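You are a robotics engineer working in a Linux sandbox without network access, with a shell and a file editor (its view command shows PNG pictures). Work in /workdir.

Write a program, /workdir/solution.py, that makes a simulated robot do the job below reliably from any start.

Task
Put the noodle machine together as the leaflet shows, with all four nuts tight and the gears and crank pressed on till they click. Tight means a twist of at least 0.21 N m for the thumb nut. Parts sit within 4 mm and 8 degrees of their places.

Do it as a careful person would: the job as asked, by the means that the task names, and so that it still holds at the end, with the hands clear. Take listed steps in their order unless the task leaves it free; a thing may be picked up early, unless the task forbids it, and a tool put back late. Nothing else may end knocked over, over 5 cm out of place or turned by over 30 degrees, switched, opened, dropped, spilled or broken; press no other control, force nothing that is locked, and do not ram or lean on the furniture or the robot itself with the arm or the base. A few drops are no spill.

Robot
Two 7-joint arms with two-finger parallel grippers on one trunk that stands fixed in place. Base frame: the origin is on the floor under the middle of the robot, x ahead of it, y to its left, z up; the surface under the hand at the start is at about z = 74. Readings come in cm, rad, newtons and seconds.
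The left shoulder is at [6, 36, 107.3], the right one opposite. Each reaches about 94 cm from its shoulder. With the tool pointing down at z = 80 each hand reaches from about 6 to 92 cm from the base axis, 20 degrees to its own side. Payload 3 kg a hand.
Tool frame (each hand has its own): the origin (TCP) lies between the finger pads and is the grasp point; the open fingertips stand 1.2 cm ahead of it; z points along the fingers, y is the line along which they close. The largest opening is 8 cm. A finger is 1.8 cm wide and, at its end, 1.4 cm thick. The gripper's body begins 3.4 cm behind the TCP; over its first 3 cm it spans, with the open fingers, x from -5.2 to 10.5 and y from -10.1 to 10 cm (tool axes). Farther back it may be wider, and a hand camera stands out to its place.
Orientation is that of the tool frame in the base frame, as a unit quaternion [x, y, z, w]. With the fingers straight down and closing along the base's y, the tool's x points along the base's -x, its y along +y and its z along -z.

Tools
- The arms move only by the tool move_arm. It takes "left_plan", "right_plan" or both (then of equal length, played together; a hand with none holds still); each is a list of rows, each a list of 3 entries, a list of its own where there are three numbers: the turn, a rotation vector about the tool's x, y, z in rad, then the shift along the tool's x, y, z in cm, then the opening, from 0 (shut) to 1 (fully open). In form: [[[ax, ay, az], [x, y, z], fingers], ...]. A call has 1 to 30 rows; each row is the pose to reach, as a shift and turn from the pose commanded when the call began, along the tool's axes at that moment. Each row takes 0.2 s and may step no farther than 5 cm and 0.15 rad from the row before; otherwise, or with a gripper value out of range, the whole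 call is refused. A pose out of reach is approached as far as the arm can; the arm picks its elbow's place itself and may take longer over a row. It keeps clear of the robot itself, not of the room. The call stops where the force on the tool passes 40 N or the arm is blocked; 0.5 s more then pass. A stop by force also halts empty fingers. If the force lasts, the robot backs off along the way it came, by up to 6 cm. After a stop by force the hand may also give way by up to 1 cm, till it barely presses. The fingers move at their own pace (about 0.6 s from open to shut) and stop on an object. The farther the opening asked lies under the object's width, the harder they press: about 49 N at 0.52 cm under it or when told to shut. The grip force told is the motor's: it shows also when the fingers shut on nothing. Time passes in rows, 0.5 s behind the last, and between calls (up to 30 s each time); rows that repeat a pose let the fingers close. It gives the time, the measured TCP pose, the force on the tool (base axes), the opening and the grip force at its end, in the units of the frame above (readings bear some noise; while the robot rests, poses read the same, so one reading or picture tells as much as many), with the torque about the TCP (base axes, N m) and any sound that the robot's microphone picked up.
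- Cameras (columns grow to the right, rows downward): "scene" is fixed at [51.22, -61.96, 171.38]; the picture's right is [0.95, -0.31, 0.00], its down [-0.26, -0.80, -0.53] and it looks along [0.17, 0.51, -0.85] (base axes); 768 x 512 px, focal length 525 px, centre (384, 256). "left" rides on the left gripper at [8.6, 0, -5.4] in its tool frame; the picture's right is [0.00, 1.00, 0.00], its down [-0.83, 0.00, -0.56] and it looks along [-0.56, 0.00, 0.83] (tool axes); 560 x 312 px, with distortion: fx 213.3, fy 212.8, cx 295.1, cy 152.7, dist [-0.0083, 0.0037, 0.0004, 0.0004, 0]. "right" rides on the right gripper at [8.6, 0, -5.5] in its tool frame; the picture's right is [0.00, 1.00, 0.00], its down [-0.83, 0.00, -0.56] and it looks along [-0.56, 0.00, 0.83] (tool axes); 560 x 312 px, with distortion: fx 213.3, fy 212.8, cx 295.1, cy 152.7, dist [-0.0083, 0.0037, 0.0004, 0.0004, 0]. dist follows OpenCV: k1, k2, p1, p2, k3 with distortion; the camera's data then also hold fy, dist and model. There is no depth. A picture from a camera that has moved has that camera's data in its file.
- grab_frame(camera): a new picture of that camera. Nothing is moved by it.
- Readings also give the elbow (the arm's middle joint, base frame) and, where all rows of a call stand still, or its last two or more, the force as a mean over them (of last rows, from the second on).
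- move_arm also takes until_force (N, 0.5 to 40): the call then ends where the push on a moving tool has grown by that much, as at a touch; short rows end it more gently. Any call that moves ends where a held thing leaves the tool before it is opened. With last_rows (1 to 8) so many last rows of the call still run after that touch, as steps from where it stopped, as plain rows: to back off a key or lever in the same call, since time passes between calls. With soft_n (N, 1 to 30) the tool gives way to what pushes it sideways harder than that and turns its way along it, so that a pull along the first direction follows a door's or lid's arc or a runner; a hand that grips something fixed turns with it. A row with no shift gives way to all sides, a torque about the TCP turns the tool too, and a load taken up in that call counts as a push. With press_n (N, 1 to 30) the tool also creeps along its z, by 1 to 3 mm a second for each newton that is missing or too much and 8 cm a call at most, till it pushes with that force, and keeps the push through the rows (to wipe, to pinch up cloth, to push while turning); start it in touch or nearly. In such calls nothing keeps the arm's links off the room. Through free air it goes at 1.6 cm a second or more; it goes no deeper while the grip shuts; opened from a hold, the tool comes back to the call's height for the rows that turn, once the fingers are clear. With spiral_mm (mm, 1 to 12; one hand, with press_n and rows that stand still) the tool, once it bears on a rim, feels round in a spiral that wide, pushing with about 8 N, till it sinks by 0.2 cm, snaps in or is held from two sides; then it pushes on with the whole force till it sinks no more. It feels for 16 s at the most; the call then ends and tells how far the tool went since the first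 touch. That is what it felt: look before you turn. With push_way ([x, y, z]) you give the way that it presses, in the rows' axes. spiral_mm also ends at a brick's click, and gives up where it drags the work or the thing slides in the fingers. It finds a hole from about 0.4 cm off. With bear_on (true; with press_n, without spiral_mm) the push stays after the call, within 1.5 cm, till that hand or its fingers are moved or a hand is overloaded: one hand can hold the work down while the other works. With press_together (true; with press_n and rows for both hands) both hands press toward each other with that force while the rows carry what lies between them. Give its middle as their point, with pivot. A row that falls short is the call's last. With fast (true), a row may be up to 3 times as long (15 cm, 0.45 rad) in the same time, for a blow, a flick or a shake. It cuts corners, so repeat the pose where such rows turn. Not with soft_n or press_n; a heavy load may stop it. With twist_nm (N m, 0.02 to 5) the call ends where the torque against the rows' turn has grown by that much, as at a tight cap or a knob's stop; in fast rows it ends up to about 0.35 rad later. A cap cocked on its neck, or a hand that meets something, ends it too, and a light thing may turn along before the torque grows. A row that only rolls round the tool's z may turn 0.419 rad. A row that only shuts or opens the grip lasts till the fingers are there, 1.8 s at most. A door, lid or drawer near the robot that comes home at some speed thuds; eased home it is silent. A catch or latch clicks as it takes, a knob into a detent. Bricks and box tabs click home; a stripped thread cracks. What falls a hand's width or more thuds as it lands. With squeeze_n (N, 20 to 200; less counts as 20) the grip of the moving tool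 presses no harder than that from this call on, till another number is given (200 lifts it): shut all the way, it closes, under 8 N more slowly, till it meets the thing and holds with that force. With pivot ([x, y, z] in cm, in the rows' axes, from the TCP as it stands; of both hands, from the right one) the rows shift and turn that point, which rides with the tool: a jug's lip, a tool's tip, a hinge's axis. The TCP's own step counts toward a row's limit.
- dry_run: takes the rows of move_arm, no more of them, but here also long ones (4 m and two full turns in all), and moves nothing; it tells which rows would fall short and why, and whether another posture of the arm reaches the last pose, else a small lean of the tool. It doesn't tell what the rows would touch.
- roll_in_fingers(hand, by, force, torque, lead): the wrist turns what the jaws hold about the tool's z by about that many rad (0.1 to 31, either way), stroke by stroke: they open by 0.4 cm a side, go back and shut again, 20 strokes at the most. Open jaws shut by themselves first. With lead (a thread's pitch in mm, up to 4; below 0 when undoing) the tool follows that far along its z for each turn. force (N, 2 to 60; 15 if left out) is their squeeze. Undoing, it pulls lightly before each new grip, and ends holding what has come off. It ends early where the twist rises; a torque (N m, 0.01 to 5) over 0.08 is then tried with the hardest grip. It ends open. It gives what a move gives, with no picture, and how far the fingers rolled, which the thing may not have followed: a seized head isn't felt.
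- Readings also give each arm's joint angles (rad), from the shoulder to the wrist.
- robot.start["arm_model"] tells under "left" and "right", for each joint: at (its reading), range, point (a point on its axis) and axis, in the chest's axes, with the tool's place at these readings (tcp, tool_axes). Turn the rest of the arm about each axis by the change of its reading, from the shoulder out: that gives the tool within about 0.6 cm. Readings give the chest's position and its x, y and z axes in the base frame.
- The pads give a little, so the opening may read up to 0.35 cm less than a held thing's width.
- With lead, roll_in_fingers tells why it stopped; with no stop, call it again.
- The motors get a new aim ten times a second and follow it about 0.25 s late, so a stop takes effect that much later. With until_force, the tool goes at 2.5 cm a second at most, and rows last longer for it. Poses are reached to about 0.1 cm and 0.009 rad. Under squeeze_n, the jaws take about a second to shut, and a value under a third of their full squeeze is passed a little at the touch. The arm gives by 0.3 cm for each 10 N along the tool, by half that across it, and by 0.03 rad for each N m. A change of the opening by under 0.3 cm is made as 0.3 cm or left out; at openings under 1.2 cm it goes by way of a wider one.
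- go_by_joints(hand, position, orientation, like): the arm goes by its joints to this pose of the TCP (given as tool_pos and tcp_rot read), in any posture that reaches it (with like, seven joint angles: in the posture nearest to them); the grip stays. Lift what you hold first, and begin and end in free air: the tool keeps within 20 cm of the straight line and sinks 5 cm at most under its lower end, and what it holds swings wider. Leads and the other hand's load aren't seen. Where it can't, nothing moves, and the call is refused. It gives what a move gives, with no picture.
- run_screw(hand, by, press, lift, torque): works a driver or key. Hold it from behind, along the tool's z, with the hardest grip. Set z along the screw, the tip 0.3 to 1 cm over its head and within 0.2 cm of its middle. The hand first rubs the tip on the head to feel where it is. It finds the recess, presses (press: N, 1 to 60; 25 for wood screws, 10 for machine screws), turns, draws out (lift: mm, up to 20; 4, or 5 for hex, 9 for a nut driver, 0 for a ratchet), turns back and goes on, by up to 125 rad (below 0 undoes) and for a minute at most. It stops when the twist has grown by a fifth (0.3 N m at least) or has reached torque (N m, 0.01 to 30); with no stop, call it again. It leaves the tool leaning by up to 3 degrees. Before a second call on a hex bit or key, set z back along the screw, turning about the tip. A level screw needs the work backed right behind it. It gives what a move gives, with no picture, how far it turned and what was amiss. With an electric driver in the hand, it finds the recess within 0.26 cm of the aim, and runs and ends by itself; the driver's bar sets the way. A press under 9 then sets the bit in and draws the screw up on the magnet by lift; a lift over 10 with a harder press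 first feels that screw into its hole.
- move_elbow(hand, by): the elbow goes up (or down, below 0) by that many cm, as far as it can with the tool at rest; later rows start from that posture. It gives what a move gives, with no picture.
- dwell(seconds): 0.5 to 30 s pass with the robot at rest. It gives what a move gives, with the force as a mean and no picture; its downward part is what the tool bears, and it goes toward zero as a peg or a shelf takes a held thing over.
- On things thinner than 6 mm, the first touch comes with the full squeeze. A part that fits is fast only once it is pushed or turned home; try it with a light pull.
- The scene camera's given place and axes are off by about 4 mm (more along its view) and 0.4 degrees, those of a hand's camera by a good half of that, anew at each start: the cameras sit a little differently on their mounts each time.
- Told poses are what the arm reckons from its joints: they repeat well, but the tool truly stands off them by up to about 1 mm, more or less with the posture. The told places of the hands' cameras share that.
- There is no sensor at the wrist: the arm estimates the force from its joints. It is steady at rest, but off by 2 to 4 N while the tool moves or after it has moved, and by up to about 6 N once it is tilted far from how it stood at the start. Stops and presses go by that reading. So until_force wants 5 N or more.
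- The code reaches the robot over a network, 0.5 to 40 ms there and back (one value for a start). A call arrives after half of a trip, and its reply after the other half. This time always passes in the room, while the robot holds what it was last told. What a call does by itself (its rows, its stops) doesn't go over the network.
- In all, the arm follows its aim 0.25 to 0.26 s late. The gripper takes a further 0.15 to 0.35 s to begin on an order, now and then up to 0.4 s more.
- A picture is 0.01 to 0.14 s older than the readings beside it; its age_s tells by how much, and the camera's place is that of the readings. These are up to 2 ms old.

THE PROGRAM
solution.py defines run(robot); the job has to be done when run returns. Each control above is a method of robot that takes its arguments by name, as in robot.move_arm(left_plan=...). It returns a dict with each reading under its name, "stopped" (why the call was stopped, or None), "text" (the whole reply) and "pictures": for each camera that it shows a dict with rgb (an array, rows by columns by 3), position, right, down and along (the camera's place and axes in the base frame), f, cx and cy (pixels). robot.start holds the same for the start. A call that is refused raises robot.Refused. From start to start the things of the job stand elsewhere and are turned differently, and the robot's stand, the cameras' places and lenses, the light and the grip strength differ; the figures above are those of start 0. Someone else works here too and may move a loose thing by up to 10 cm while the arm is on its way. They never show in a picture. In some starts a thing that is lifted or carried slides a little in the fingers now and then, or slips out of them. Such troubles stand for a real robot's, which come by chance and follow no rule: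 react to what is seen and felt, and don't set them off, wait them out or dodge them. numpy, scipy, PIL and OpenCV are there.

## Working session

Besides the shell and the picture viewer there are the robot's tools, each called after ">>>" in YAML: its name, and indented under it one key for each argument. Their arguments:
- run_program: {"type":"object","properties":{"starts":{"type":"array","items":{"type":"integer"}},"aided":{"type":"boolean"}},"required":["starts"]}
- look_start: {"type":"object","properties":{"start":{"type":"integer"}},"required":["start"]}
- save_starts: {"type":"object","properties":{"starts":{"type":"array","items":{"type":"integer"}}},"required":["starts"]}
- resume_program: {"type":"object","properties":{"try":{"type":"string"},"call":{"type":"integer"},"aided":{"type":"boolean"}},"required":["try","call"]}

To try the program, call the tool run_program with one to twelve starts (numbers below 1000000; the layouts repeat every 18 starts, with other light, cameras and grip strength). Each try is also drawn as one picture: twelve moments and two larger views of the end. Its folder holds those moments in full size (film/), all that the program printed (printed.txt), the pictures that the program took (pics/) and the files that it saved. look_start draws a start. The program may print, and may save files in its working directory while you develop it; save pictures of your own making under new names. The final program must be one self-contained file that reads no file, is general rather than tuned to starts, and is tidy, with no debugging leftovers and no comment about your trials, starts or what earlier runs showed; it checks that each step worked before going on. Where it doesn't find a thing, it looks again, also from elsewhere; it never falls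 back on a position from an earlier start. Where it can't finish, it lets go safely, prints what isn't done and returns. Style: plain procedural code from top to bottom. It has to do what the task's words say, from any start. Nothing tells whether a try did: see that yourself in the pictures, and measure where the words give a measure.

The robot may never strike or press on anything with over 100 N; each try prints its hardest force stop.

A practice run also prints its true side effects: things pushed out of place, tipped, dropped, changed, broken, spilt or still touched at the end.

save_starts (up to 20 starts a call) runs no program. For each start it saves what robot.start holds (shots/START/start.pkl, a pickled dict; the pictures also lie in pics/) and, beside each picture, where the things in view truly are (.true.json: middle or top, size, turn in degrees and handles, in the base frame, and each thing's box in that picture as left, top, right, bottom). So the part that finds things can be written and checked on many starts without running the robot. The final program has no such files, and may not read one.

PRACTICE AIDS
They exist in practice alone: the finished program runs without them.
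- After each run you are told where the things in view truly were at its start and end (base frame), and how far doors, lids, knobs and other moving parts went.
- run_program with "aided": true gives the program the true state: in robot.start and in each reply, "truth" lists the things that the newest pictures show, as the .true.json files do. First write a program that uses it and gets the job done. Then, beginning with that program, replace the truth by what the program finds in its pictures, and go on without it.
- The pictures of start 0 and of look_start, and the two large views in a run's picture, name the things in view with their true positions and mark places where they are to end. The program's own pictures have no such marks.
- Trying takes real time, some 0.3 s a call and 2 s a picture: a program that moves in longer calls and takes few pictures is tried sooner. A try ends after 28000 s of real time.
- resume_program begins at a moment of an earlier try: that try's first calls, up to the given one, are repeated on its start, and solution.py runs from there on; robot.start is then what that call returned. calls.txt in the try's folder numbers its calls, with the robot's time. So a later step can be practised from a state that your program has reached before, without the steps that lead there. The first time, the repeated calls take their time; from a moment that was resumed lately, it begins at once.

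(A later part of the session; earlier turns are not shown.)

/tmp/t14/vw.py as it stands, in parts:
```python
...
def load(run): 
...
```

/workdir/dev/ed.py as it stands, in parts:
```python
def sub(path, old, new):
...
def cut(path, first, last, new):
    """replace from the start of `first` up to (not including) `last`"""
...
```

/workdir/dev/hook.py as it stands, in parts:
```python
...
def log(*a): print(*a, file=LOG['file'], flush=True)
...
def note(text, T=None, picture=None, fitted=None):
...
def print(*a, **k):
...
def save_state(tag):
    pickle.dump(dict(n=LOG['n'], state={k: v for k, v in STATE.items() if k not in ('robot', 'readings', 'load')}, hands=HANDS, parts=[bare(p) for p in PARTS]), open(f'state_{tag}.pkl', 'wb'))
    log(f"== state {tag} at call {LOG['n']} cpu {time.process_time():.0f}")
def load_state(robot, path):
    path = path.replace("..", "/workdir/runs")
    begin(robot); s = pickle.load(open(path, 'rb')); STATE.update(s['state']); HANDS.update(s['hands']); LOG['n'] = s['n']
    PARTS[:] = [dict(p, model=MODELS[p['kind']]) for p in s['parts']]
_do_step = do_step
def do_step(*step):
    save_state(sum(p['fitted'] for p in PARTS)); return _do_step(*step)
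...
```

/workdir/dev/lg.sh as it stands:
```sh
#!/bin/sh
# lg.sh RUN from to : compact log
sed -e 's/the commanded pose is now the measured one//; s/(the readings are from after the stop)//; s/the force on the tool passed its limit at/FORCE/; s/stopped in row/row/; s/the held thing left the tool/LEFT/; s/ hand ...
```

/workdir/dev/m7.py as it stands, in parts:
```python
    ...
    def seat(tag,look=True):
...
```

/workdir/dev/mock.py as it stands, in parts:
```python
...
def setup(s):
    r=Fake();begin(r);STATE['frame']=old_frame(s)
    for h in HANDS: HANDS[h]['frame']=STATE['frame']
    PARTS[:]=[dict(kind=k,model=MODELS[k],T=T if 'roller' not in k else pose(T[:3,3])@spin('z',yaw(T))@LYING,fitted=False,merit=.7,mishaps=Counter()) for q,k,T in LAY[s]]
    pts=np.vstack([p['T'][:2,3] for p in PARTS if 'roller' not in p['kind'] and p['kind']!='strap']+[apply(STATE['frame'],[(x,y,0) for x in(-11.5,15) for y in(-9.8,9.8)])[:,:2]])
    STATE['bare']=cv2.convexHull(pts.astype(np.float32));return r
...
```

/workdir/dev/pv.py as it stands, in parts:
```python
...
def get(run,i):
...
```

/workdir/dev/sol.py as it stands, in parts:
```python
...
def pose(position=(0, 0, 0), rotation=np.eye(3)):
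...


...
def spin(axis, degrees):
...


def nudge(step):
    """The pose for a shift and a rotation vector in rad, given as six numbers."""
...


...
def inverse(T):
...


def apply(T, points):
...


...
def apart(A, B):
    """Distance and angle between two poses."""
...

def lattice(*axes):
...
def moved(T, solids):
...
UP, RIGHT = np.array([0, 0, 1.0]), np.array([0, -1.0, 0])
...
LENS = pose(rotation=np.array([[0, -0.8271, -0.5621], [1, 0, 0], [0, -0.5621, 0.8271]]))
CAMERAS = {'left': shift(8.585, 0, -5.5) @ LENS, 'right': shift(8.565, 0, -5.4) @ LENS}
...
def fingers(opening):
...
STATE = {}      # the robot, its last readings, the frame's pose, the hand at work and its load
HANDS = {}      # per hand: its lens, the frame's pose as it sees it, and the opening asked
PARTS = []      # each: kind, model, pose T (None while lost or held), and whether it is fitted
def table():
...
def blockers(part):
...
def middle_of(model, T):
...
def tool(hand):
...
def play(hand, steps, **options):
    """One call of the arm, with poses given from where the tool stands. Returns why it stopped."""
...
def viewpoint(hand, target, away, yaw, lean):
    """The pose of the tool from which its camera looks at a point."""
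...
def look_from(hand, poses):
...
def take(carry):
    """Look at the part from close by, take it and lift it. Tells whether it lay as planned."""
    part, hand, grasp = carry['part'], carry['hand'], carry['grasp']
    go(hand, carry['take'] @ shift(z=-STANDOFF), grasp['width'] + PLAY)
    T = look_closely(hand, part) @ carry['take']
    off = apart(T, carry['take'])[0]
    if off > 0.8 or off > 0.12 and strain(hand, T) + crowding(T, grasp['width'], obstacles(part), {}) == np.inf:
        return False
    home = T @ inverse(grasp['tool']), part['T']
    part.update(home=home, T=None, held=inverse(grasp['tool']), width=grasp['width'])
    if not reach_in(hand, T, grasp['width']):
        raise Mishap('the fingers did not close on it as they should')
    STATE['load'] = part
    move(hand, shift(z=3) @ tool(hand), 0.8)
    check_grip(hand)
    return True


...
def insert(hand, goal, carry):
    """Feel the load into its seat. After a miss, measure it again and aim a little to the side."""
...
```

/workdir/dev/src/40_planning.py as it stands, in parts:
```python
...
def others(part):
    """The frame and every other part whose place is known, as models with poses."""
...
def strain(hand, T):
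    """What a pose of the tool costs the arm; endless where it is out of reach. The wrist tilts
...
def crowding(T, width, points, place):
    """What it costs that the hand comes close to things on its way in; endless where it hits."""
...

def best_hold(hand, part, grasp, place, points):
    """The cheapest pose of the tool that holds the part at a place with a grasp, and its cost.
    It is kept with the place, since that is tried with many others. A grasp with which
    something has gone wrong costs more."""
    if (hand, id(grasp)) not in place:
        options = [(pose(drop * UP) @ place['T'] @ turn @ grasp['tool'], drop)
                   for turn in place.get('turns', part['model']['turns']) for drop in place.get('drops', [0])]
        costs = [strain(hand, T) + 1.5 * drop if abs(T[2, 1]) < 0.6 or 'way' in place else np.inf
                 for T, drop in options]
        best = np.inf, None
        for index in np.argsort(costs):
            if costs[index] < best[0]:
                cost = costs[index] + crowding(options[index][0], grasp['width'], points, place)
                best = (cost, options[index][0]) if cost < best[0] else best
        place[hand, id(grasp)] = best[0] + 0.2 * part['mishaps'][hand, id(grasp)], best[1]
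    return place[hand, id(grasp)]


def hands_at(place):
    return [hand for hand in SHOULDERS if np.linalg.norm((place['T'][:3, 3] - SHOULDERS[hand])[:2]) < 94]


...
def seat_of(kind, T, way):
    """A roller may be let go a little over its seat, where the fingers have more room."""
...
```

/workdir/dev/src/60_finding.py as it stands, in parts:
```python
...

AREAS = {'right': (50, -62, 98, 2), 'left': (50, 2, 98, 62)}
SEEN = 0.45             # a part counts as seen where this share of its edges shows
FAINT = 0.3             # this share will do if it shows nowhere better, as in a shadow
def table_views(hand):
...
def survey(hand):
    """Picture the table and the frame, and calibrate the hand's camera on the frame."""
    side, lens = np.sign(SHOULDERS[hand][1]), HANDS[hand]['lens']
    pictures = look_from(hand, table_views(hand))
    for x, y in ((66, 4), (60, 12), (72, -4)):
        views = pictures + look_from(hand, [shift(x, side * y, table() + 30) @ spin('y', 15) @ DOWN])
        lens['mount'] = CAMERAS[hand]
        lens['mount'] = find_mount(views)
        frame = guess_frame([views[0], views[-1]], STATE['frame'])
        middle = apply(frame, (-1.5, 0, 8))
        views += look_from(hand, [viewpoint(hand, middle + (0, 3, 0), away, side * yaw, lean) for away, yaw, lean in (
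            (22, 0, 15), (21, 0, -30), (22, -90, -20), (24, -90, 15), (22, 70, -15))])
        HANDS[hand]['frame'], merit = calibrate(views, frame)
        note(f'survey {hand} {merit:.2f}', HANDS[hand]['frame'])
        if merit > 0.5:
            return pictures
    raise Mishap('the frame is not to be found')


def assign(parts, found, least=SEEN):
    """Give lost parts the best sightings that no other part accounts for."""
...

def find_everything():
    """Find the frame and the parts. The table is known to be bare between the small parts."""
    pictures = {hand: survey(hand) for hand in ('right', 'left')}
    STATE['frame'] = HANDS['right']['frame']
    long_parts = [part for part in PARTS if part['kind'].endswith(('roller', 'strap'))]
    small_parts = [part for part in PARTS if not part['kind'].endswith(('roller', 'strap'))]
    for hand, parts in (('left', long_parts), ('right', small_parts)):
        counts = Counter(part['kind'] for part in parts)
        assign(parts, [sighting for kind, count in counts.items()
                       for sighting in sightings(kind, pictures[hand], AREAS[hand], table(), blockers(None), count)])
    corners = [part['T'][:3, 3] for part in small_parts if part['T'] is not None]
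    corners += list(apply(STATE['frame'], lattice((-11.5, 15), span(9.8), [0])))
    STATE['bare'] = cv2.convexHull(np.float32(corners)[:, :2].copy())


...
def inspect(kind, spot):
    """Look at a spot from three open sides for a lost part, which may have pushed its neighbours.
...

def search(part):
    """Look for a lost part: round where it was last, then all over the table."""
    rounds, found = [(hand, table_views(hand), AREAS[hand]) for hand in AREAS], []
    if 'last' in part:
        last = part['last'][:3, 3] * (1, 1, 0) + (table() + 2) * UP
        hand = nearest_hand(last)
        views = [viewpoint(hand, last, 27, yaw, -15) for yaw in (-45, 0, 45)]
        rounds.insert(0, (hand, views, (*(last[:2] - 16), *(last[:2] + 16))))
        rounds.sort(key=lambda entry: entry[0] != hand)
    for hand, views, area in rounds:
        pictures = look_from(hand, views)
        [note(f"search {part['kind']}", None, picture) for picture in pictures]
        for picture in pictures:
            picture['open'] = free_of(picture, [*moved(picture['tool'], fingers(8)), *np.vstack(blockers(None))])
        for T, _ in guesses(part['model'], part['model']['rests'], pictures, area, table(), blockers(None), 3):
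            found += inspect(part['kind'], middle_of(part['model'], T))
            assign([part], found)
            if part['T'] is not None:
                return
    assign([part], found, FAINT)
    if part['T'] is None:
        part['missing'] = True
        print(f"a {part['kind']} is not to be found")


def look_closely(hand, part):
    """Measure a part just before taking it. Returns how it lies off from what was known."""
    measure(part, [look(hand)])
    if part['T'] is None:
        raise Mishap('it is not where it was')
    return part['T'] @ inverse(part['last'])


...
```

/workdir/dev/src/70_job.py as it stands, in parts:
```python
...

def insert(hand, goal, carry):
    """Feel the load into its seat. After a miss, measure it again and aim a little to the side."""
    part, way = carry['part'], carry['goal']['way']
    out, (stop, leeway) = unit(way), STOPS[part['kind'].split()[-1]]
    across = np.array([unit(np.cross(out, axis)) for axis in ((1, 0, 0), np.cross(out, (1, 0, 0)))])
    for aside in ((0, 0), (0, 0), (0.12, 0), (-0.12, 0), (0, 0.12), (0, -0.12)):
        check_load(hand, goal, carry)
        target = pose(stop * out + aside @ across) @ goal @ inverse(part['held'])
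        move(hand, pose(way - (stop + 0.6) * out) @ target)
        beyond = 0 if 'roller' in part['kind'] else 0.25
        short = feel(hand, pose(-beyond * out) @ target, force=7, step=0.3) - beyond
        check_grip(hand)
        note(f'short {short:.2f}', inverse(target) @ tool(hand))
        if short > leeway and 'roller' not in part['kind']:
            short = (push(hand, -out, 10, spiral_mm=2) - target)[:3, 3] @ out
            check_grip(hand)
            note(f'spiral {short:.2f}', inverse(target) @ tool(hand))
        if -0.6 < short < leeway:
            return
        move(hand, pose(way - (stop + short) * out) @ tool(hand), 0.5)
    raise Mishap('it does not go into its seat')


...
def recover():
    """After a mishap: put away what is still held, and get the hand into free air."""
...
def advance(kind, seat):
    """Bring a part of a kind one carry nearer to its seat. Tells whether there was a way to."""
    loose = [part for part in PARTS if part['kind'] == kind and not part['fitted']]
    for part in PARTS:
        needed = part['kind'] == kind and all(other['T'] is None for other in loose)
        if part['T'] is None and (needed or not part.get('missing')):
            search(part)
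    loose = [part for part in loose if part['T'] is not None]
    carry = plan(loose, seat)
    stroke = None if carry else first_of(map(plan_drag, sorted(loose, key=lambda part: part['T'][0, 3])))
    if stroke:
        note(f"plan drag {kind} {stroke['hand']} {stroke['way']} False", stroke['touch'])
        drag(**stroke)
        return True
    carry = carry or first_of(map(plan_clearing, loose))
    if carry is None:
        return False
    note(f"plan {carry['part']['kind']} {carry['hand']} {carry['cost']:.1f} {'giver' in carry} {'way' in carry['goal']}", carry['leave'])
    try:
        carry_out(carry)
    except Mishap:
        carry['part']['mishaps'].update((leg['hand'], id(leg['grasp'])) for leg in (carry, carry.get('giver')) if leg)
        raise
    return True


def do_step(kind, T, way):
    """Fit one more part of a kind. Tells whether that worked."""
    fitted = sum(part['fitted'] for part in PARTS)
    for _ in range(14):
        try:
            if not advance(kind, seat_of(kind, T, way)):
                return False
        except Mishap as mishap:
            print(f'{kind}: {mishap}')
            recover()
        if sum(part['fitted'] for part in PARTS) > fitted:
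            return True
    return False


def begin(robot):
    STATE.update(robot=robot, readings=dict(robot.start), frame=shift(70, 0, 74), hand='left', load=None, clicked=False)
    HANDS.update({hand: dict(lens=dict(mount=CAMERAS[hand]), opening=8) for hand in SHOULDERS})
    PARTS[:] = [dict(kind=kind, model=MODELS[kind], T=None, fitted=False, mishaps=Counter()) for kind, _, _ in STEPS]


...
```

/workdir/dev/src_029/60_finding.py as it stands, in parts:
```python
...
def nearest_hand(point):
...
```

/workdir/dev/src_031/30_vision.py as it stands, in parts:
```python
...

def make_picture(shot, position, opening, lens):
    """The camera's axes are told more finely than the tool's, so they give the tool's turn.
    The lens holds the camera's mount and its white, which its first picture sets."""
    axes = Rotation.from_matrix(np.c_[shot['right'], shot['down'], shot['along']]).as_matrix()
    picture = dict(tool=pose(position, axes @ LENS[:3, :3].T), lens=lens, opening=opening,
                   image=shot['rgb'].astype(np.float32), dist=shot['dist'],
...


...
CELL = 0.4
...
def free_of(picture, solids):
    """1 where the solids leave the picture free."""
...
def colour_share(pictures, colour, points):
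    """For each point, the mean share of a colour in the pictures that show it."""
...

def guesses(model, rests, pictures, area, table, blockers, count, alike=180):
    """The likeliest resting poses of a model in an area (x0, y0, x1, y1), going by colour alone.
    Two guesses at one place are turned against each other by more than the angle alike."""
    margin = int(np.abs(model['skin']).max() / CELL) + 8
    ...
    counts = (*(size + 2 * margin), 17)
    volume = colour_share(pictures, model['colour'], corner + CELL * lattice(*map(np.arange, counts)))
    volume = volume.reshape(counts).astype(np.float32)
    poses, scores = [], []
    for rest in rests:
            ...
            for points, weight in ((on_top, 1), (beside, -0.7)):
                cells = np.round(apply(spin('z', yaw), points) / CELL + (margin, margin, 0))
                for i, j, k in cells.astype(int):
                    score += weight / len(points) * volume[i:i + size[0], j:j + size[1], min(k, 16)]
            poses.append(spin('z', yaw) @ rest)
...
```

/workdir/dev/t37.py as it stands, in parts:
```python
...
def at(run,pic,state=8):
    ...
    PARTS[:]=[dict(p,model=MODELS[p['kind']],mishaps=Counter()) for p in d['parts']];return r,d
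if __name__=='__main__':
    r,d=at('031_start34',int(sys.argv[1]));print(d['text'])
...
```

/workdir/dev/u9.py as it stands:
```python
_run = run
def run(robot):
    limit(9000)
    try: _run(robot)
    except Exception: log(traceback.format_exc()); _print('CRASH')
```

```bash
cd /workdir/dev; python3 - <<'E'
from ed import *
sub('30_vision.py','''def guesses(model, rests, pictures, area, table, blockers, count, alike=180):
    """The likeliest resting poses of a model in an area (x0, y0, x1, y1), going by colour alone.
    Two guesses at one place are turned against each other by more than the angle alike."""''',
'''def guesses(model, rests, pictures, area, table, blockers, count, alike=180, background=()):
    """The likeliest resting poses of a model in an area (x0, y0, x1, y1), going by colour alone.
    What has that colour in the pictures of the background too does not count. Two guesses at
    one place are turned against each other by more than the angle alike."""''')
sub('30_vision.py','''    volume = colour_share(pictures, model['colour'], corner + CELL * lattice(*map(np.arange, counts)))
    volume = volume.reshape(counts).astype(np.float32)
''','''    cells = corner + CELL * lattice(*map(np.arange, counts))
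    volume = colour_share(pictures, model['colour'], cells) - colour_share(background, model['colour'], cells)
    volume = np.maximum(volume, 0).reshape(counts).astype(np.float32)
''')
sub('30_vision.py','''                cells = np.round(apply(spin('z', yaw), points) / CELL + (margin, margin, 0))
                for i, j, k in cells.astype(int):
''','''                for i, j, k in np.round(apply(spin('z', yaw), points) / CELL + (margin, margin, 0)).astype(int):
''')
sub('60_finding.py','''def find_everything():
    """Find the frame and the parts. The table is known to be bare between the small parts."""''','''def mask_known(pictures):
    """Blank out the fingers and the things whose place is known."""
    for picture in pictures:
        picture['open'] = free_of(picture, np.vstack([moved(picture['tool'], fingers(8)), *blockers(None)]))
    return pictures


def find_everything():
    """Find the frame and the parts. What else the pictures show is background.
    The table is known to be bare between the small parts."""''')
sub('60_finding.py','''    corners = [part['T']''','''    STATE['background'] = {hand: mask_known(views) for hand, views in pictures.items()}
    corners = [part['T']''')
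cut('60_finding.py','def search(','def look_closely','''def search(part):
    """Look for a lost part: round where it was last, then all over the table."""
    model, found = part['model'], []
    rounds = [(hand, table_views(hand), AREAS[hand]) for hand in AREAS]
    if 'last' in part:
        last = part['last'][:3, 3] * (1, 1, 0) + (table() + 2) * UP
        hand = nearest_hand(last)
        views = [viewpoint(hand, last, 27, yaw, -15) for yaw in (-45, 0, 45)]
        rounds.insert(0, (hand, views, (*(last[:2] - 16), *(last[:2] + 16))))
        rounds.sort(key=lambda entry: entry[0] != hand)
    for hand, views, area in rounds:
        pictures, background = mask_known(look_from(hand, views)), STATE['background'][hand] * ('last' in part)
        [note(f"search {part['kind']}", None, picture) for picture in pictures]
        for T, _ in guesses(model, model['rests'], pictures, area, table(), blockers(None), 3, background=background):
            found += inspect(part['kind'], middle_of(model, T))
            assign([part], found)
            if part['T'] is not None:
                return
    assign([part], found, FAINT)
    if part['T'] is None:
        part['missing'] = True
        print(f"a {part['kind']} is not to be found")


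''')
sub('/workdir/dev/hook.py',"('robot', 'readings', 'load')","('robot', 'readings', 'load', 'background')")
E
sh build.sh hook.py u9.py
cat > t39.py <<'E'
"""replay the first search guesses of every search in a run, with and without the background"""
from t37 import *
from pv import get,show
import vw,time,glob,json,re,os
def background(run):
    load(f'../runs/{run}/state_0.pkl');out={}
    for hand in('right','left'):
        out[hand]=[]
        for f in [f for f in sorted(glob.glob(f'../runs/{run}/pics/*_{hand}.json')) if '000_' not in f][:3]:
            c=json.load(open(f));c['rgb']=cv2.imread(f[:-4]+'png')[...,::-1]
            R=np.c_[c['right'],c['down'],c['along']]@LENS[:3,:3].T
            out[hand].append(make_picture(c,np.array(c['position'])-R@CAMERAS[hand][:3,3],8,HANDS[hand]['lens']))
        mask_known(out[hand])
    return out
if __name__=='__main__':
  for run in sys.argv[1:]:
    lines=open(f'../runs/{run}/log.txt').read().split('\n');B=background(run)
    idx=[k for k,l in enumerate(lines) if ' search ' in l and ' search ' not in lines[k-1]]
    for k in idx:
        p=int(lines[k].split()[-1][1:]);r,d=at(run,p,0);ds=[get(run,p+j) for j in range(3)];kind=ds[0]['kind'];hand=d['hand']
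        part=next(q for q in PARTS if q['kind']==kind and q['T'] is None);m=part['model']
        pics=mask_known([x['picture'] for x in ds]);first=abs(pics[0]['tool'][1,0])>0.3
        last=part['last'][:3,3];area=(*(last[:2]-16),*(last[:2]+16)) if first else AREAS[hand]
        end=next((l for l in lines[k:] if 'spotted' in l or 'not to be' in l),'')
        print(run,p,kind,first,end[end.find('spotted'):][:60])
        for b in ((),B[hand]):
            t=time.time();g=guesses(m,m['rests'],pics,area,table(),blockers(None),3,background=b)
            print('    ',[(middle_of(m,T)[:2].round(1).tolist(),round(float(s),2)) for T,s in g],round(time.time()-t,1),flush=True)
E
OMP_NUM_THREADS=1 python3 t39.py 033_start52 033_start72 033_start39 033_start46 033_start48
```

```text
033_start52 17 long keeper True spotted long keeper 0.65 [  58.64  -33.33   74.94   28.98 -1
     [([57.5, -31.3], 0.85), ([54.7, -30.9], 0.54), ([49.9, -10.1], 0.54)] 0.6
     [([57.5, -31.3], 0.85), ([48.3, -16.9], 0.6), ([47.9, -13.3], 0.56)] 0.8
033_start52 40 strap True spotted strap 0.75 [87.74 20.19 75.13 -0.12 -0.01 81.26] w 7
     [([87.7, 20.6], 0.88), ([88.1, 18.2], 0.79), ([88.9, 23.0], 0.75)] 0.8
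     [([87.7, 20.6], 0.88), ([88.1, 18.2], 0.79), ([88.9, 23.0], 0.75)] 1.2
033_start52 68 small gear True spotted small gear 0.55 [ 100.44   -2.38   74.84   97.5  -11
     [([51.4, -7.2], 0.61), ([51.4, -1.6], 0.58), ([51.4, -4.0], 0.58)] 0.4
     [([73.4, -20.8], 0.44), ([50.6, -33.2], 0.33)] 0.5
033_start52 80 small gear False spotted small gear 0.55 [ 100.44   -2.38   74.84   97.5  -11
     [([97.6, -3.2], 0.74), ([50.4, -28.0], 0.74), ([96.0, -29.6], 0.73)] 1.2
     [([72.8, -20.8], 0.67)] 1.3
033_start52 87 small gear True spotted small gear 0.53 [ 73.42 -23.09  73.9    0.01   0.02 
     [([72.6, -21.4], 0.74), ([73.4, -23.8], 0.55)] 0.3
     [([72.6, -21.4], 0.74), ([73.4, -23.8], 0.55)] 0.6
033_start52 94 small gear True spotted small gear 0.54 [ 73.44 -23.11  73.9    0.01   0.03 
     [([72.6, -21.5], 0.75), ([73.4, -23.9], 0.53)] 0.4
     [([72.6, -21.5], 0.75), ([73.4, -23.9], 0.53)] 0.5
033_start52 101 small gear True spotted small gear 0.52 [ 73.46 -23.12  73.9    0.01   0.01 
     [([72.6, -21.5], 0.75), ([73.4, -23.9], 0.53)] 0.6
     [([72.6, -21.5], 0.75), ([73.4, -23.9], 0.53)] 0.7
033_start52 108 small gear True spotted small gear 0.53 [ 73.48 -23.12  73.89   0.01   0.   
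     [([72.7, -21.5], 0.73), ([73.5, -23.9], 0.5)] 0.4
     [([72.7, -21.5], 0.73), ([73.5, -23.9], 0.5)] 0.4
033_start52 115 small gear True spotted small gear 0.52 [  73.19  -21.23   75.43   31.74  -6
     [([72.7, -21.5], 0.74), ([73.5, -23.9], 0.5)] 0.4
     [([72.7, -21.5], 0.74), ([73.5, -23.9], 0.5)] 0.5
033_start72 30 strap True spotted strap 0.80 [89.72 22.   75.14  0.    0.   87.18] w 7
     [([90.5, 22.1], 0.82), ([90.5, 19.3], 0.73), ([89.7, 24.5], 0.73)] 1.2
     [([90.5, 22.1], 0.82), ([90.5, 19.3], 0.73), ([89.7, 24.5], 0.73)] 1.6
033_start72 42 nut True spotted nut 0.75 [ 63.56 -22.91  73.96   0.02  -0.02  -0.03]
     [([63.5, -22.9], 0.9), ([52.3, -13.3], 0.42), ([52.3, -10.9], 0.41)] 0.5
     [([63.5, -22.9], 0.9), ([52.3, -11.7], 0.33), ([52.3, -18.1], 0.31)] 0.7
033_start39 53 black gear True spotted black gear 0.57 [ 84.49 -32.48  73.96  -0.03  -0.01 
     [([83.7, -32.7], 0.71)] 0.5
     [([83.7, -32.7], 0.71)] 0.6
033_start46 17 long keeper True spotted long keeper 0.55 [  57.08  -22.86   75.06   16.98 -1
     [([56.5, -20.8], 0.93), ([42.9, -23.2], 0.61), ([50.5, -7.2], 0.57)] 0.8
     [([56.5, -20.8], 0.93), ([42.9, -23.2], 0.61), ([48.1, -5.6], 0.61)] 1.1
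033_start48 30 strap True spotted strap 0.60 [92.7  24.17 75.19 -0.02 -0.02 76.77] w 7
     [([92.6, 24.4], 0.88), ([93.0, 22.0], 0.76), ([94.2, 26.8], 0.73)] 1.2
     [([92.6, 24.4], 0.88), ([93.0, 22.0], 0.76), ([94.2, 26.8], 0.73)] 1.3
```

```bash
cd /workdir/dev; for s in 39 72; do echo "--- $s"; grep survey ../runs/033_start$s/log.txt | cut -c1-120; sh lg.sh 033_start$s "== state 8" "== state 10" 200 | grep -v "search\|inspect"; done
```

```text
--- 39
[20 37s] survey right 0.72 [69.61 -3.   73.97  0.03 -0.04 -0.03] w 7.99 
[41 80s] survey left 0.62 [69.7  -3.02 74.04  0.   -0.07 -0.05] w 7.99 
== state 8 at call 164 cpu 73
[164 378s] plan strap left 0.9 False True [68.93 -10.49 87.11 0.04 179.96 0.05] w 2.59 
[169 391s] close strap 0.54 [-0.08 0.09 0. -0.04 0.05 -0.1] w 2.84 p25
[172 398s] gripped 38.8 [0.07 0.01 0.01 0.01 0.02 -0.25] w 1.87 
[176 406s] held strap 0.79 [0.07 0. -0.05 -0. 0.76 0.22] w 1.87 p26
[178 409s] short 2.08 [-0. -0.01 -2.08 0. 0.03 0.17] w 1.87 
 [179] move_arm [68.91 -10.54 88.48] [2. -0.7 -0.4] 1.87 the left tool went since the first touch: [-0.13, -0.02, -0.08] | row 8 (left: it sank and bears again, or is held from two sides; 
[179 414s] spiral 1.34 [0.15 -0.03 -1.34 -0.46 0.26 0.17] w 1.87 
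[181 416s] held strap 0.76 [-0.05 0.01 0.01 -0.02 0.28 -0.07] w 1.87 p27
[183 419s] short 1.31 [0.01 -0.02 -1.32 -0.25 0.43 0.1] w 1.87 
 [184] move_arm [68.98 -10.54 88.46] [2.2 -2.2 -1.5] 1.87 the left tool went since the first touch: [-0.02, 0.0, -0.02] | row 8 (left: it sank and bears again, or is held from two sides; 
[184 423s] spiral 1.30 [0.03 -0.02 -1.31 0.44 0.54 0.09] w 1.87 
[186 425s] held strap 0.71 [0.07 0.01 0.06 -0.02 0.3 -0.05] w 1.87 p28
[188 428s] short 1.97 [0. 0.02 -1.97 0.19 0.5 0.16] w 1.87 
 [189] move_arm [69.03 -10.59 88.33] [1.2 0.1 -2.6] 1.84 the left tool went since the first touch: [0.0, -0.02, -0.09] | row 8 (left: it sank and bears again, or is held from two sides; 
[189 433s] spiral 1.11 [0.04 -0.18 -1.11 -0.84 0.84 0.17] w 1.84 
[191 434s] held strap 0.77 [0.01 0.02 0.12 -0.04 -1.17 0.09] w 1.84 p29
[193 437s] short 2.03 [-0.01 -0.01 -2.03 0.03 0.13 -0.21] w 1.84 
 [194] move_arm [69.02 -10.54 87.4] [2.3 0.2 -1.] 1.84 the left tool went since the first touch: [-0.11, 0.1, -1.95] | row 8 (left: it sank and bears again, or is held from two sides; 
[194 442s] spiral 0.05 [0.08 0.13 -0.05 -0.2 0.13 0.36] w 1.84 
[198 447s] seat strap 0.82 [0.04 -0.11 -0. 0.07 -0.75 0.1] w 2.34 p30
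== state 9 at call 198 cpu 75
[198 447s] plan drag strap left [-4.39 -0.99 0.] False [92.72 18.25 77.45 165.46 -3.3 68.54] w 2.34 
[201 457s] close strap 0.61 [-0.01 0.19 0.03 -0.05 0. 0.06] w 0.0 p31
[205 467s] plan strap left 0.6 False True [68.94 4.49 87.12 0.04 179.96 0.05] w 0.0 
[208 474s] close strap 0.64 [0.04 -0.87 -0.02 -0. 0.04 -0.39] w 2.81 p32
[208 474s] plan strap left 0.9 False True [68.94 4.49 87.21 0.05 171.96 0.04] w 2.81 
[210 476s] close strap 0.66 [0.05 0. -0.01 -0.04 0.09 -0.11] w 2.81 p33
[213 483s] gripped 38.8 [0.01 -0.03 -0.07 0.01 -0.17 -0.3] w 1.87 
[217 492s] held strap 0.84 [-0.03 0.01 0.05 0. 0.66 0.13] w 1.87 p34
[219 495s] short 1.69 [-0.26 0.02 -1.68 0.11 0.24 0.07] w 1.87 
 [220] move_arm [68.99 4.37 87.53] [2.1 0.4 -2.3] 1.76 the left tool went since the first touch: [-0.02, -0.08, -1.09] | row 8 (left: it sank and bears again, or is held from two sides; 
[220 502s] spiral 0.20 [-0.04 -0.09 -0.19 -0.9 0.93 0.38] w 1.76 
[224 507s] seat strap 0.90 [0.1 -0.02 0.01 -0.06 0.14 -0.3] w 2.23 p35
== state 10 at call 224 cpu 79
--- 72
[20 37s] survey right 0.73 [69.6  -3.03 73.96 -0.03 -0.   -0.02] w 7.99 
[41 79s] survey left 0.71 [69.61 -2.99 73.95 -0.03  0.   -0.03] w 7.99 
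== state 8 at call 167 cpu 66
[167 382s] plan strap left 0.6 False True [68.92 -10.52 86.81 0.03 180. -0.05] w 2.59 
[172 396s] close strap 0.70 [-0.03 0.01 -0.01 -0.06 -0.02 -0.08] w 2.83 p25
[175 403s] gripped 50.1 [-0.07 0.07 -0. 0.38 -0.04 -0.19] w 1.84 
[179 412s] held strap 0.82 [0.02 0.03 0.13 -0.03 -0.71 0.26] w 1.84 p26
[181 416s] short 0.08 [0. -0.04 -0.08 -0.4 -0.36 -0.11] w 1.76 
[185 421s] seat strap 0.89 [-0.01 -0.05 -0.07 0.05 -0.32 0.31] w 2.27 p27
== state 9 at call 185 cpu 67
[185 421s] plan drag strap left [-4.5 0.12 -0.] False [91.84 21.99 77.45 168.63 -2.3 61.38] w 2.27 
[188 431s] close strap 0.76 [-0.02 -0.02 -0.02 -0.05 -0.01 -0.] w 0.0 p28
[192 440s] plan strap left 0.3 False True [68.93 4.46 86.8 0.03 180. -0.05] w 0.0 
[194 446s] close strap 0.25 [-0.05 -0.05 0. -0. 0.01 -1.25] w 2.81 p29
PRINT strap: it is not where it was
[208 473s] spotted strap 0.80 [89.72 22. 75.14 0. 0. 87.18] w 7.99 
[208 473s] plan strap left 0.6 False True [68.93 4.46 87.1 0.03 180. -0.05] w 7.99 
[210 482s] close strap 0.71 [-0.03 -0.02 -0.02 -0.02 0.03 -0.13] w 2.81 p36
[213 489s] gripped 50.0 [0.05 0.04 0.03 -0.28 -0.15 -0.18] w 1.86 
[217 498s] held strap 0.76 [0.12 0. -0.06 -0.01 0.28 0.1] w 1.86 p37
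[219 501s] short 2.24 [-0.06 0.03 -2.24 -0.26 -0.06 -0.04] w 1.86 
 [220] move_arm [68.97 4.51 88.31] [1.4 0.2 -0.6] 1.84 the left tool went since the first touch: [-0.02, -0.04, -0.83] | row 8 (left: it sank and bears again, or is held from two sides; 
[220 503s] spiral 1.27 [0.09 0. -1.27 -0.26 0.4 0.08] w 1.84 
[222 505s] held strap 0.86 [0.02 0.03 0.1 -0.06 0.95 -0.21] w 1.84 p38
[224 508s] short 2.06 [-0.03 0.02 -2.06 0.14 0.54 -0.14] w 1.84 
 [225] move_arm [68.98 4.52 88.28] [1.4 -0.7 -2.9] 1.84 the left tool went since the first touch: [-0.11, 0.02, -0.94] | row 8 (left: it sank and bears again, or is held from two sides; 
[225 511s] spiral 1.14 [0.08 0.04 -1.14 -0.55 0.77 -0.24] w 1.84 
[227 513s] held strap 0.87 [0.04 0.01 0.04 -0.01 0.31 0.05] w 1.84 p39
[229 516s] short 2.03 [0.03 -0.11 -2.03 0.24 0.28 -0.09] w 1.84 
 [230] move_arm [68.96 4.5 87.28] [1.2 0.4 0.4] 1.81 the left tool went since the first touch: [-0.15, -0.02, -1.94] | row 8 (left: it sank and bears again, or is held from two sides; 
[230 520s] spiral 0.10 [0.16 -0.09 -0.11 -0.22 1.31 -0.31] w 1.81 
[234 525s] seat strap 0.94 [0.05 -0.09 -0.03 0.1 -0.35 0.09] w 2.32 p40
== state 10 at call 234 cpu 80
```

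```bash
cd /workdir/runs; for r in 021* 026* 029* 031* 033*; do grep -a "PRINT.*\(left the tool\|slipped\|slid too\|not close\|not where\|not sit\|not go into\|not click\|made out\)" $r/log.txt | sed "s/^PRINT /$r /; s/stopped in row.*left the tool.*/LEFT/" ; done | awk '{r=$1; $1=""; a[r]=a[r] ";" $0} END {for (k in a) print k, a[k]}' | sort | sed 's/the fingers did not close on it as they should/NOCLOSE/g; s/it is not where it was/MOVED/g' | cut -c1-400
```

```text
021_start0 ; short keeper: LEFT; short keeper: MOVED; short keeper: MOVED; short keeper: MOVED; short keeper: MOVED; short keeper: MOVED
021_start10 ; grooved roller: it does not go into its seat; grooved roller: it does not go into its seat; grooved roller: it does not go into its seat; grooved roller: it does not go into its seat; strap: LEFT; strap: MOVED
026_start19 ; smooth roller: LEFT; red gear: LEFT; black gear: MOVED; small gear: LEFT; small gear: it does not go into its seat; small gear: it does not go into its seat; small gear: it does not go into its seat
026_start20 ; red gear: MOVED; black gear: MOVED; small gear: it does not go into its seat; small gear: it does not go into its seat; small gear: it does not go into its seat
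026_start22 ; grooved roller: it does not go into its seat; red gear: LEFT; black gear: MOVED; small gear: LEFT; small gear: it does not go into its seat; small gear: it does not go into its seat; small gear: it does not go into its seat
026_start23 ; smooth roller: LEFT; grooved roller: it does not go into its seat; nut: LEFT; crank: LEFT
026_start24 ; drive roller: LEFT; long keeper: LEFT; long keeper: LEFT; nut: MOVED; red gear: MOVED; black gear: MOVED; while making good: LEFT; while making good: LEFT
026_start25 ; drive roller: LEFT; strap: MOVED; nut: LEFT; nut: LEFT; red gear: LEFT; black gear: MOVED; small gear: MOVED; small gear: LEFT; small gear: it does not go into its seat; small gear: it does not go into its seat; crank: LEFT
029_start10 ; short keeper: LEFT
029_start32 ; nut: LEFT
029_start33 ; nut: MOVED; small gear: LEFT
031_start27 ; strap: MOVED
031_start30 ; long keeper: LEFT; strap: MOVED; strap: MOVED
031_start34 ; short keeper: MOVED; while making good: LEFT; while making good: LEFT
031_start35 ; short keeper: LEFT; short keeper: LEFT; long keeper: LEFT
033_start39 ; black gear: MOVED
033_start46 ; long keeper: MOVED
033_start48 ; strap: MOVED
033_start52 ; long keeper: NOCLOSE; strap: MOVED; small gear: LEFT
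033_start72 ; strap: MOVED; nut: NOCLOSE
```

```bash
cd /workdir/dev; for s in 19 23 24 25; do echo "-- $s"; sh lg.sh 026_start$s "== state 0" "== state 4" 150 | grep -a -B2 -A14 "PRINT.*roller.*LEFT" | grep -av "search\|inspect" | head -9; done; echo; grep -ah -B1 "PRINT.*left the tool" ../runs/0{21,26,29,31,33}*/log.txt | grep -av "^--" | cut -c1-75 | paste - - | sed 's/ move_arm//; s/stopped in row.*//; s/\] \[.*PRINT/]/' 
```

```text
-- 19
[63 155s] gripped 37.1 [-0.01 -0.02 -0.05 0. -0.04 -0.24] w 4.35 
 [64] move_arm [72.77 21.92 80.47] [1.5 0.4 -0.7] 3.36 row 5 (left: LEFT; 
PRINT smooth roller: row 5 (left: LEFT; 
[72 171s] spotted smooth roller 0.53 [72.97 22. 76.89 90.03 2.19 2.17] w 8.01 
[72 171s] plan smooth roller left 1.9 [72.97 22. 77.29 -124.13 -130.29 -0.04] w 8.01 
[74 182s] close smooth roller 0.63 [-0.02 0.06 -0. 0.03 -0.08 0.] w 5.4 p8
[77 190s] gripped 37.3 [-0.02 -0.01 -0.03 -0.02 0.08 -0.31] w 4.35 
[80 196s] held smooth roller 0.56 [0.06 -0. -0. 0. 0.55 0.26] w 4.35 p9
[82 202s] short -0.03 [-0.04 -0. 0.04 0.23 -0.41 0.14] w 4.35 
-- 23
[63 155s] gripped 44.2 [0.02 0.01 0.01 -0.1 0.12 0.15] w 4.34 
 [65] move_arm [72.38 28.45 86.27] [-0.7 -0.4 0.5] 2.3 row 4 (left: LEFT; 
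PRINT smooth roller: row 4 (left: LEFT; 
[72 172s] spotted smooth roller 0.74 [72.48 28.49 76.97 90.09 6.12 6.09] w 7.96 
[72 172s] plan smooth roller left 1.9 [72.48 28.49 77.37 -118.24 -135.47 -0.25] w 7.96 
[74 182s] close smooth roller 0.73 [-0.05 0.03 0.03 -0.01 -0.1 0.] w 5.36 p8
[77 189s] gripped 44.1 [-0.06 -0. 0.01 0.07 0.01 0.13] w 4.34 
[80 196s] held smooth roller 0.71 [0.07 -0.01 -0.02 0.01 0.02 -0.14] w 4.34 p9
[82 201s] short -0.07 [0.09 -0.07 0.03 -0.26 -0.06 -0.02] w 4.34 
-- 24
[48 121s] gripped 42.2 [0.01 -0. -0.05 0.08 -0.38 -0.09] w 4.34 
 [49] move_arm [77.58 30.77 80.47] [-0.7 -0.5 -1.2] 3.2 row 6 (left: LEFT; 
PRINT drive roller: row 6 (left: LEFT; 
[57 138s] spotted drive roller 0.64 [77.62 30.94 76.95 90.45 -0.34 -0.34] w 7.96 
[57 138s] plan drive roller left 0.1 [77.62 30.94 77.35 -127.53 -126.58 -0.5] w 7.96 
[59 147s] close drive roller 0.55 [-0.02 0.03 0.04 -0.06 -0.26 0.] w 5.36 p5
[62 155s] gripped 41.7 [-0.04 -0. 0. 0.08 0.02 0.29] w 4.34 
[66 162s] held drive roller 0.68 [-0.16 0. 0.17 -0. 1.66 -0.08] w 4.37 p6
[68 168s] short 0.04 [0.01 0. -0.04 0.12 0.12 -0.08] w 4.37 
-- 25
[48 123s] gripped 34.6 [0.02 0.04 -0.02 0.21 0.26 -0.03] w 4.35 
 [50] move_arm [78.97 24.67 90.44] [-0.3 0.6 -0.2] 0.82 row 6 (left: LEFT; 
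PRINT drive roller: row 6 (left: LEFT; 
[57 141s] spotted drive roller 0.60 [79.05 24.96 76.99 90.29 5. 4.97] w 7.97 
[57 141s] plan drive roller left 0.1 [79.05 24.96 77.39 -119.86 -133.91 -0.42] w 7.97 
[59 151s] close drive roller 0.60 [-0.01 0.03 0.06 -0.06 -0.11 0.] w 5.37 p5
[62 158s] gripped 34.9 [-0.02 0.03 -0.02 -0.19 0.31 0.23] w 4.35 
[66 165s] held drive roller 0.64 [0.03 -0. 0. 0.01 -0.66 -0.19] w 4.35 p6
[68 171s] short 0.05 [-0.03 0.01 -0.05 0.49 -0.15 0.06] w 4.35 

   [143] short keeper: 
   [363] strap: 
   [64] [72.77 21.92 80.47] [ 1.5  0.4 -0.7] 3.36 
   [433] red gear: 
   [520] small gear: 
   [438] red gear: 
   [523] small gear: 
   [65] [72.38 28.45 86.27] [-0.7 -0.4  0.5] 2.3 
   [377] nut: 
   [552] crank: 
   [49] [77.58 30.77 80.47] [-0.7 -0.5 -1.2] 3.2 
   [141] long keeper: 
   [155] long keeper: 
   [557] while making good: 
   [602] while making good: 
   [50] [78.97 24.67 90.44] [-0.3  0.6 -0.2] 0.82 
   [289] nut: 
   [302] nut: 
   [434] red gear: 
   [529] small gear: 
   [674] crank: 
   [160] [58.7  -8.5  80.93] [1.8 1.1 0.7] 2.83 
   [306] nut: 
   [510] small gear: 
   [224] [ 61.79 -23.59  83.81] [1.  0.5 1.5] 0.0 
   [762] while making good: 
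   [947] while making good: 
   [168] short keeper: 
   [216] short keeper: 
   [328] long keeper: 
   [508] small gear: 
```

```bash
cd /workdir/dev; python3 - <<'E'
from ed import *
sub('60_finding.py',"AREAS = {'right': (50, -62, 98, 2), 'left': (50, 2, 98, 62)}","AREAS = {'right': (52, -62, 98, 2), 'left': (52, 2, 98, 62)}")
sub('60_finding.py',"(*(last[:2] - 16), *(last[:2] + 16))))","(max(last[0] - 16, AREAS[hand][0]), last[1] - 16, *(last[:2] + 16))))")
cut('40_planning.py','def best_hold(','def hands_at','''def misgiving(part, T):
    """What a pose of the tool costs for being like those at which something has gone wrong."""
    return sum(max(0, 1 - apart(T, wrong)[0] / 15) * (T[:3, 1] @ wrong[:3, 1] * T[:3, 2] @ wrong[:3, 2]) ** 10
               for wrong in part['mishaps'])


def best_hold(hand, part, grasp, place, points):
    """The cheapest pose of the tool that holds the part at a place with a grasp, and its cost.
    It is kept with the place, since that is tried with many others."""
    if (hand, id(grasp)) not in place:
        options = [(pose(drop * UP) @ place['T'] @ turn @ grasp['tool'], drop)
                   for turn in place.get('turns', part['model']['turns']) for drop in place.get('drops', [0])]
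        costs = [strain(hand, T) + 1.5 * drop + misgiving(part, T) if abs(T[2, 1]) < 0.6 or 'way' in place else np.inf
                 for T, drop in options]
        best = np.inf, None
        for index in np.argsort(costs):
            if costs[index] < best[0]:
                cost = costs[index] + crowding(options[index][0], grasp['width'], points, place)
                best = (cost, options[index][0]) if cost < best[0] else best
        place[hand, id(grasp)] = best
    return place[hand, id(grasp)]


''')
sub('40_planning.py',"(T[:3, 1] @ wrong[:3, 1] * T[:3, 2] @ wrong[:3, 2]) ** 10","np.prod(np.diag(T.T @ wrong)[1:3]) ** 10")
sub('70_job.py',"""        carry['part']['mishaps'].update((leg['hand'], id(leg['grasp'])) for leg in (carry, carry.get('giver')) if leg)
""","""        carry['part']['mishaps'].append(tool(STATE['hand']))
""")
sub('70_job.py',"mishaps=Counter())","mishaps=[])")
sub('70_job.py','''    """Bring a part of a kind one carry nearer to its seat. Tells whether there was a way to."""''','''    """Bring a part of a kind one carry nearer to its seat, and tell whether there was a way to.
    If not, such parts may have been mistaken, so they are to be looked for anew."""''')
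sub('70_job.py','''    if carry is None:
        return False
''','''    if carry is None:
        for part in loose:
            part.update(T=None, last=part['T'])
        return False
''')
cut('70_job.py','def do_step(','def begin','''def do_step(kind, T, way):
    """Fit one more part of a kind. Tells whether that worked."""
    fitted, stuck = sum(part['fitted'] for part in PARTS), 0
    for _ in range(20):
        try:
            stuck += not advance(kind, seat_of(kind, T, way))
        except Mishap as mishap:
            print(f'{kind}: {mishap}')
            recover()
        if sum(part['fitted'] for part in PARTS) > fitted or stuck > 2:
            break
    return sum(part['fitted'] for part in PARTS) > fitted


''')
sub('70_job.py','''def insert(hand, goal, carry):
    """Feel the load into its seat. After a miss, measure it again and aim a little to the side."""''','''def wiggle(hand, way, across):
    """Press along a direction while circling and rocking a little, for a part caught on a shoulder."""
    way, across = way @ tool(hand)[:3, :3], across @ tool(hand)[:3, :3]
    steps = [nudge(np.r_[0.15 * np.array([np.cos(angle), np.sin(angle)]) @ across, 0.008 * np.sin(0.6 * angle) * way])
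             for angle in np.linspace(0, 5 * np.pi, 24)]
    play(hand, steps + [np.eye(4)] * 4, press_n=8, push_way=way.tolist())
    wiggled = tool(hand)
    play(hand, [pose(way * -0.2)] * 2)
    return wiggled


def insert(hand, goal, carry):
    """Feel the load into its seat. After a miss, measure it again and aim a little to the side."""''')
sub('70_job.py','''            note(f'spiral {short:.2f}', inverse(target) @ tool(hand))
''','''            note(f'spiral {short:.2f}', inverse(target) @ tool(hand))
        if leeway < short < 1.6 and part['kind'] == 'strap':
            short = (wiggle(hand, -out, across) - target)[:3, 3] @ out
            note(f'wiggle {short:.2f}', inverse(target) @ tool(hand))
''')
E
sed -i 's/mishaps=Counter()/mishaps=[]/g' mock.py t27.py t37.py t36.py t24.py; sed -i "s/PARTS\[:\] = \[dict(p, model=MODELS\[p\['kind'\]\]) for p in s\['parts'\]\]/PARTS[:] = [dict(p, model=MODELS[p['kind']], mishaps=[]) for p in s['parts']]/" hook.py; python3 - <<'E'
import numpy as np
from scipy.spatial.transform import Rotation
T=np.eye(4);T[:3,3]=(60,10,80);W=T.copy();W[:3,:3]=Rotation.from_euler('z',30,degrees=True).as_matrix()
print(np.diag(T.T@W),np.prod(np.diag(T.T@W)[1:3])**10)
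E
sh build.sh hook.py u7.py;  OMP_NUM_THREADS=1 python3 mock.py "[9]"; grep -n "mishaps" src/*
```

```text
[8.66025404e-01 8.66025404e-01 1.00000000e+00 1.01010000e+04] 0.23730468750000017
9 cpu 50 robot 1795 calls 401 fitted 20 ['plan drag strap left [-4.43 -0.78  0.  ] False [91. 16.]', 'plan nut right 0.7 False False [ 60. -22.]']
src/40_planning.py:113:               for wrong in part['mishaps'])
src/70_job.py:135:    if not measure_load(hand) and not part['mishaps']:
src/70_job.py:314:        carry['part']['mishaps'].append(tool(STATE['hand']))
src/70_job.py:336:    PARTS[:] = [dict(kind=kind, model=MODELS[kind], T=None, fitted=False, mishaps=[]) for kind, _, _ in STEPS]
```

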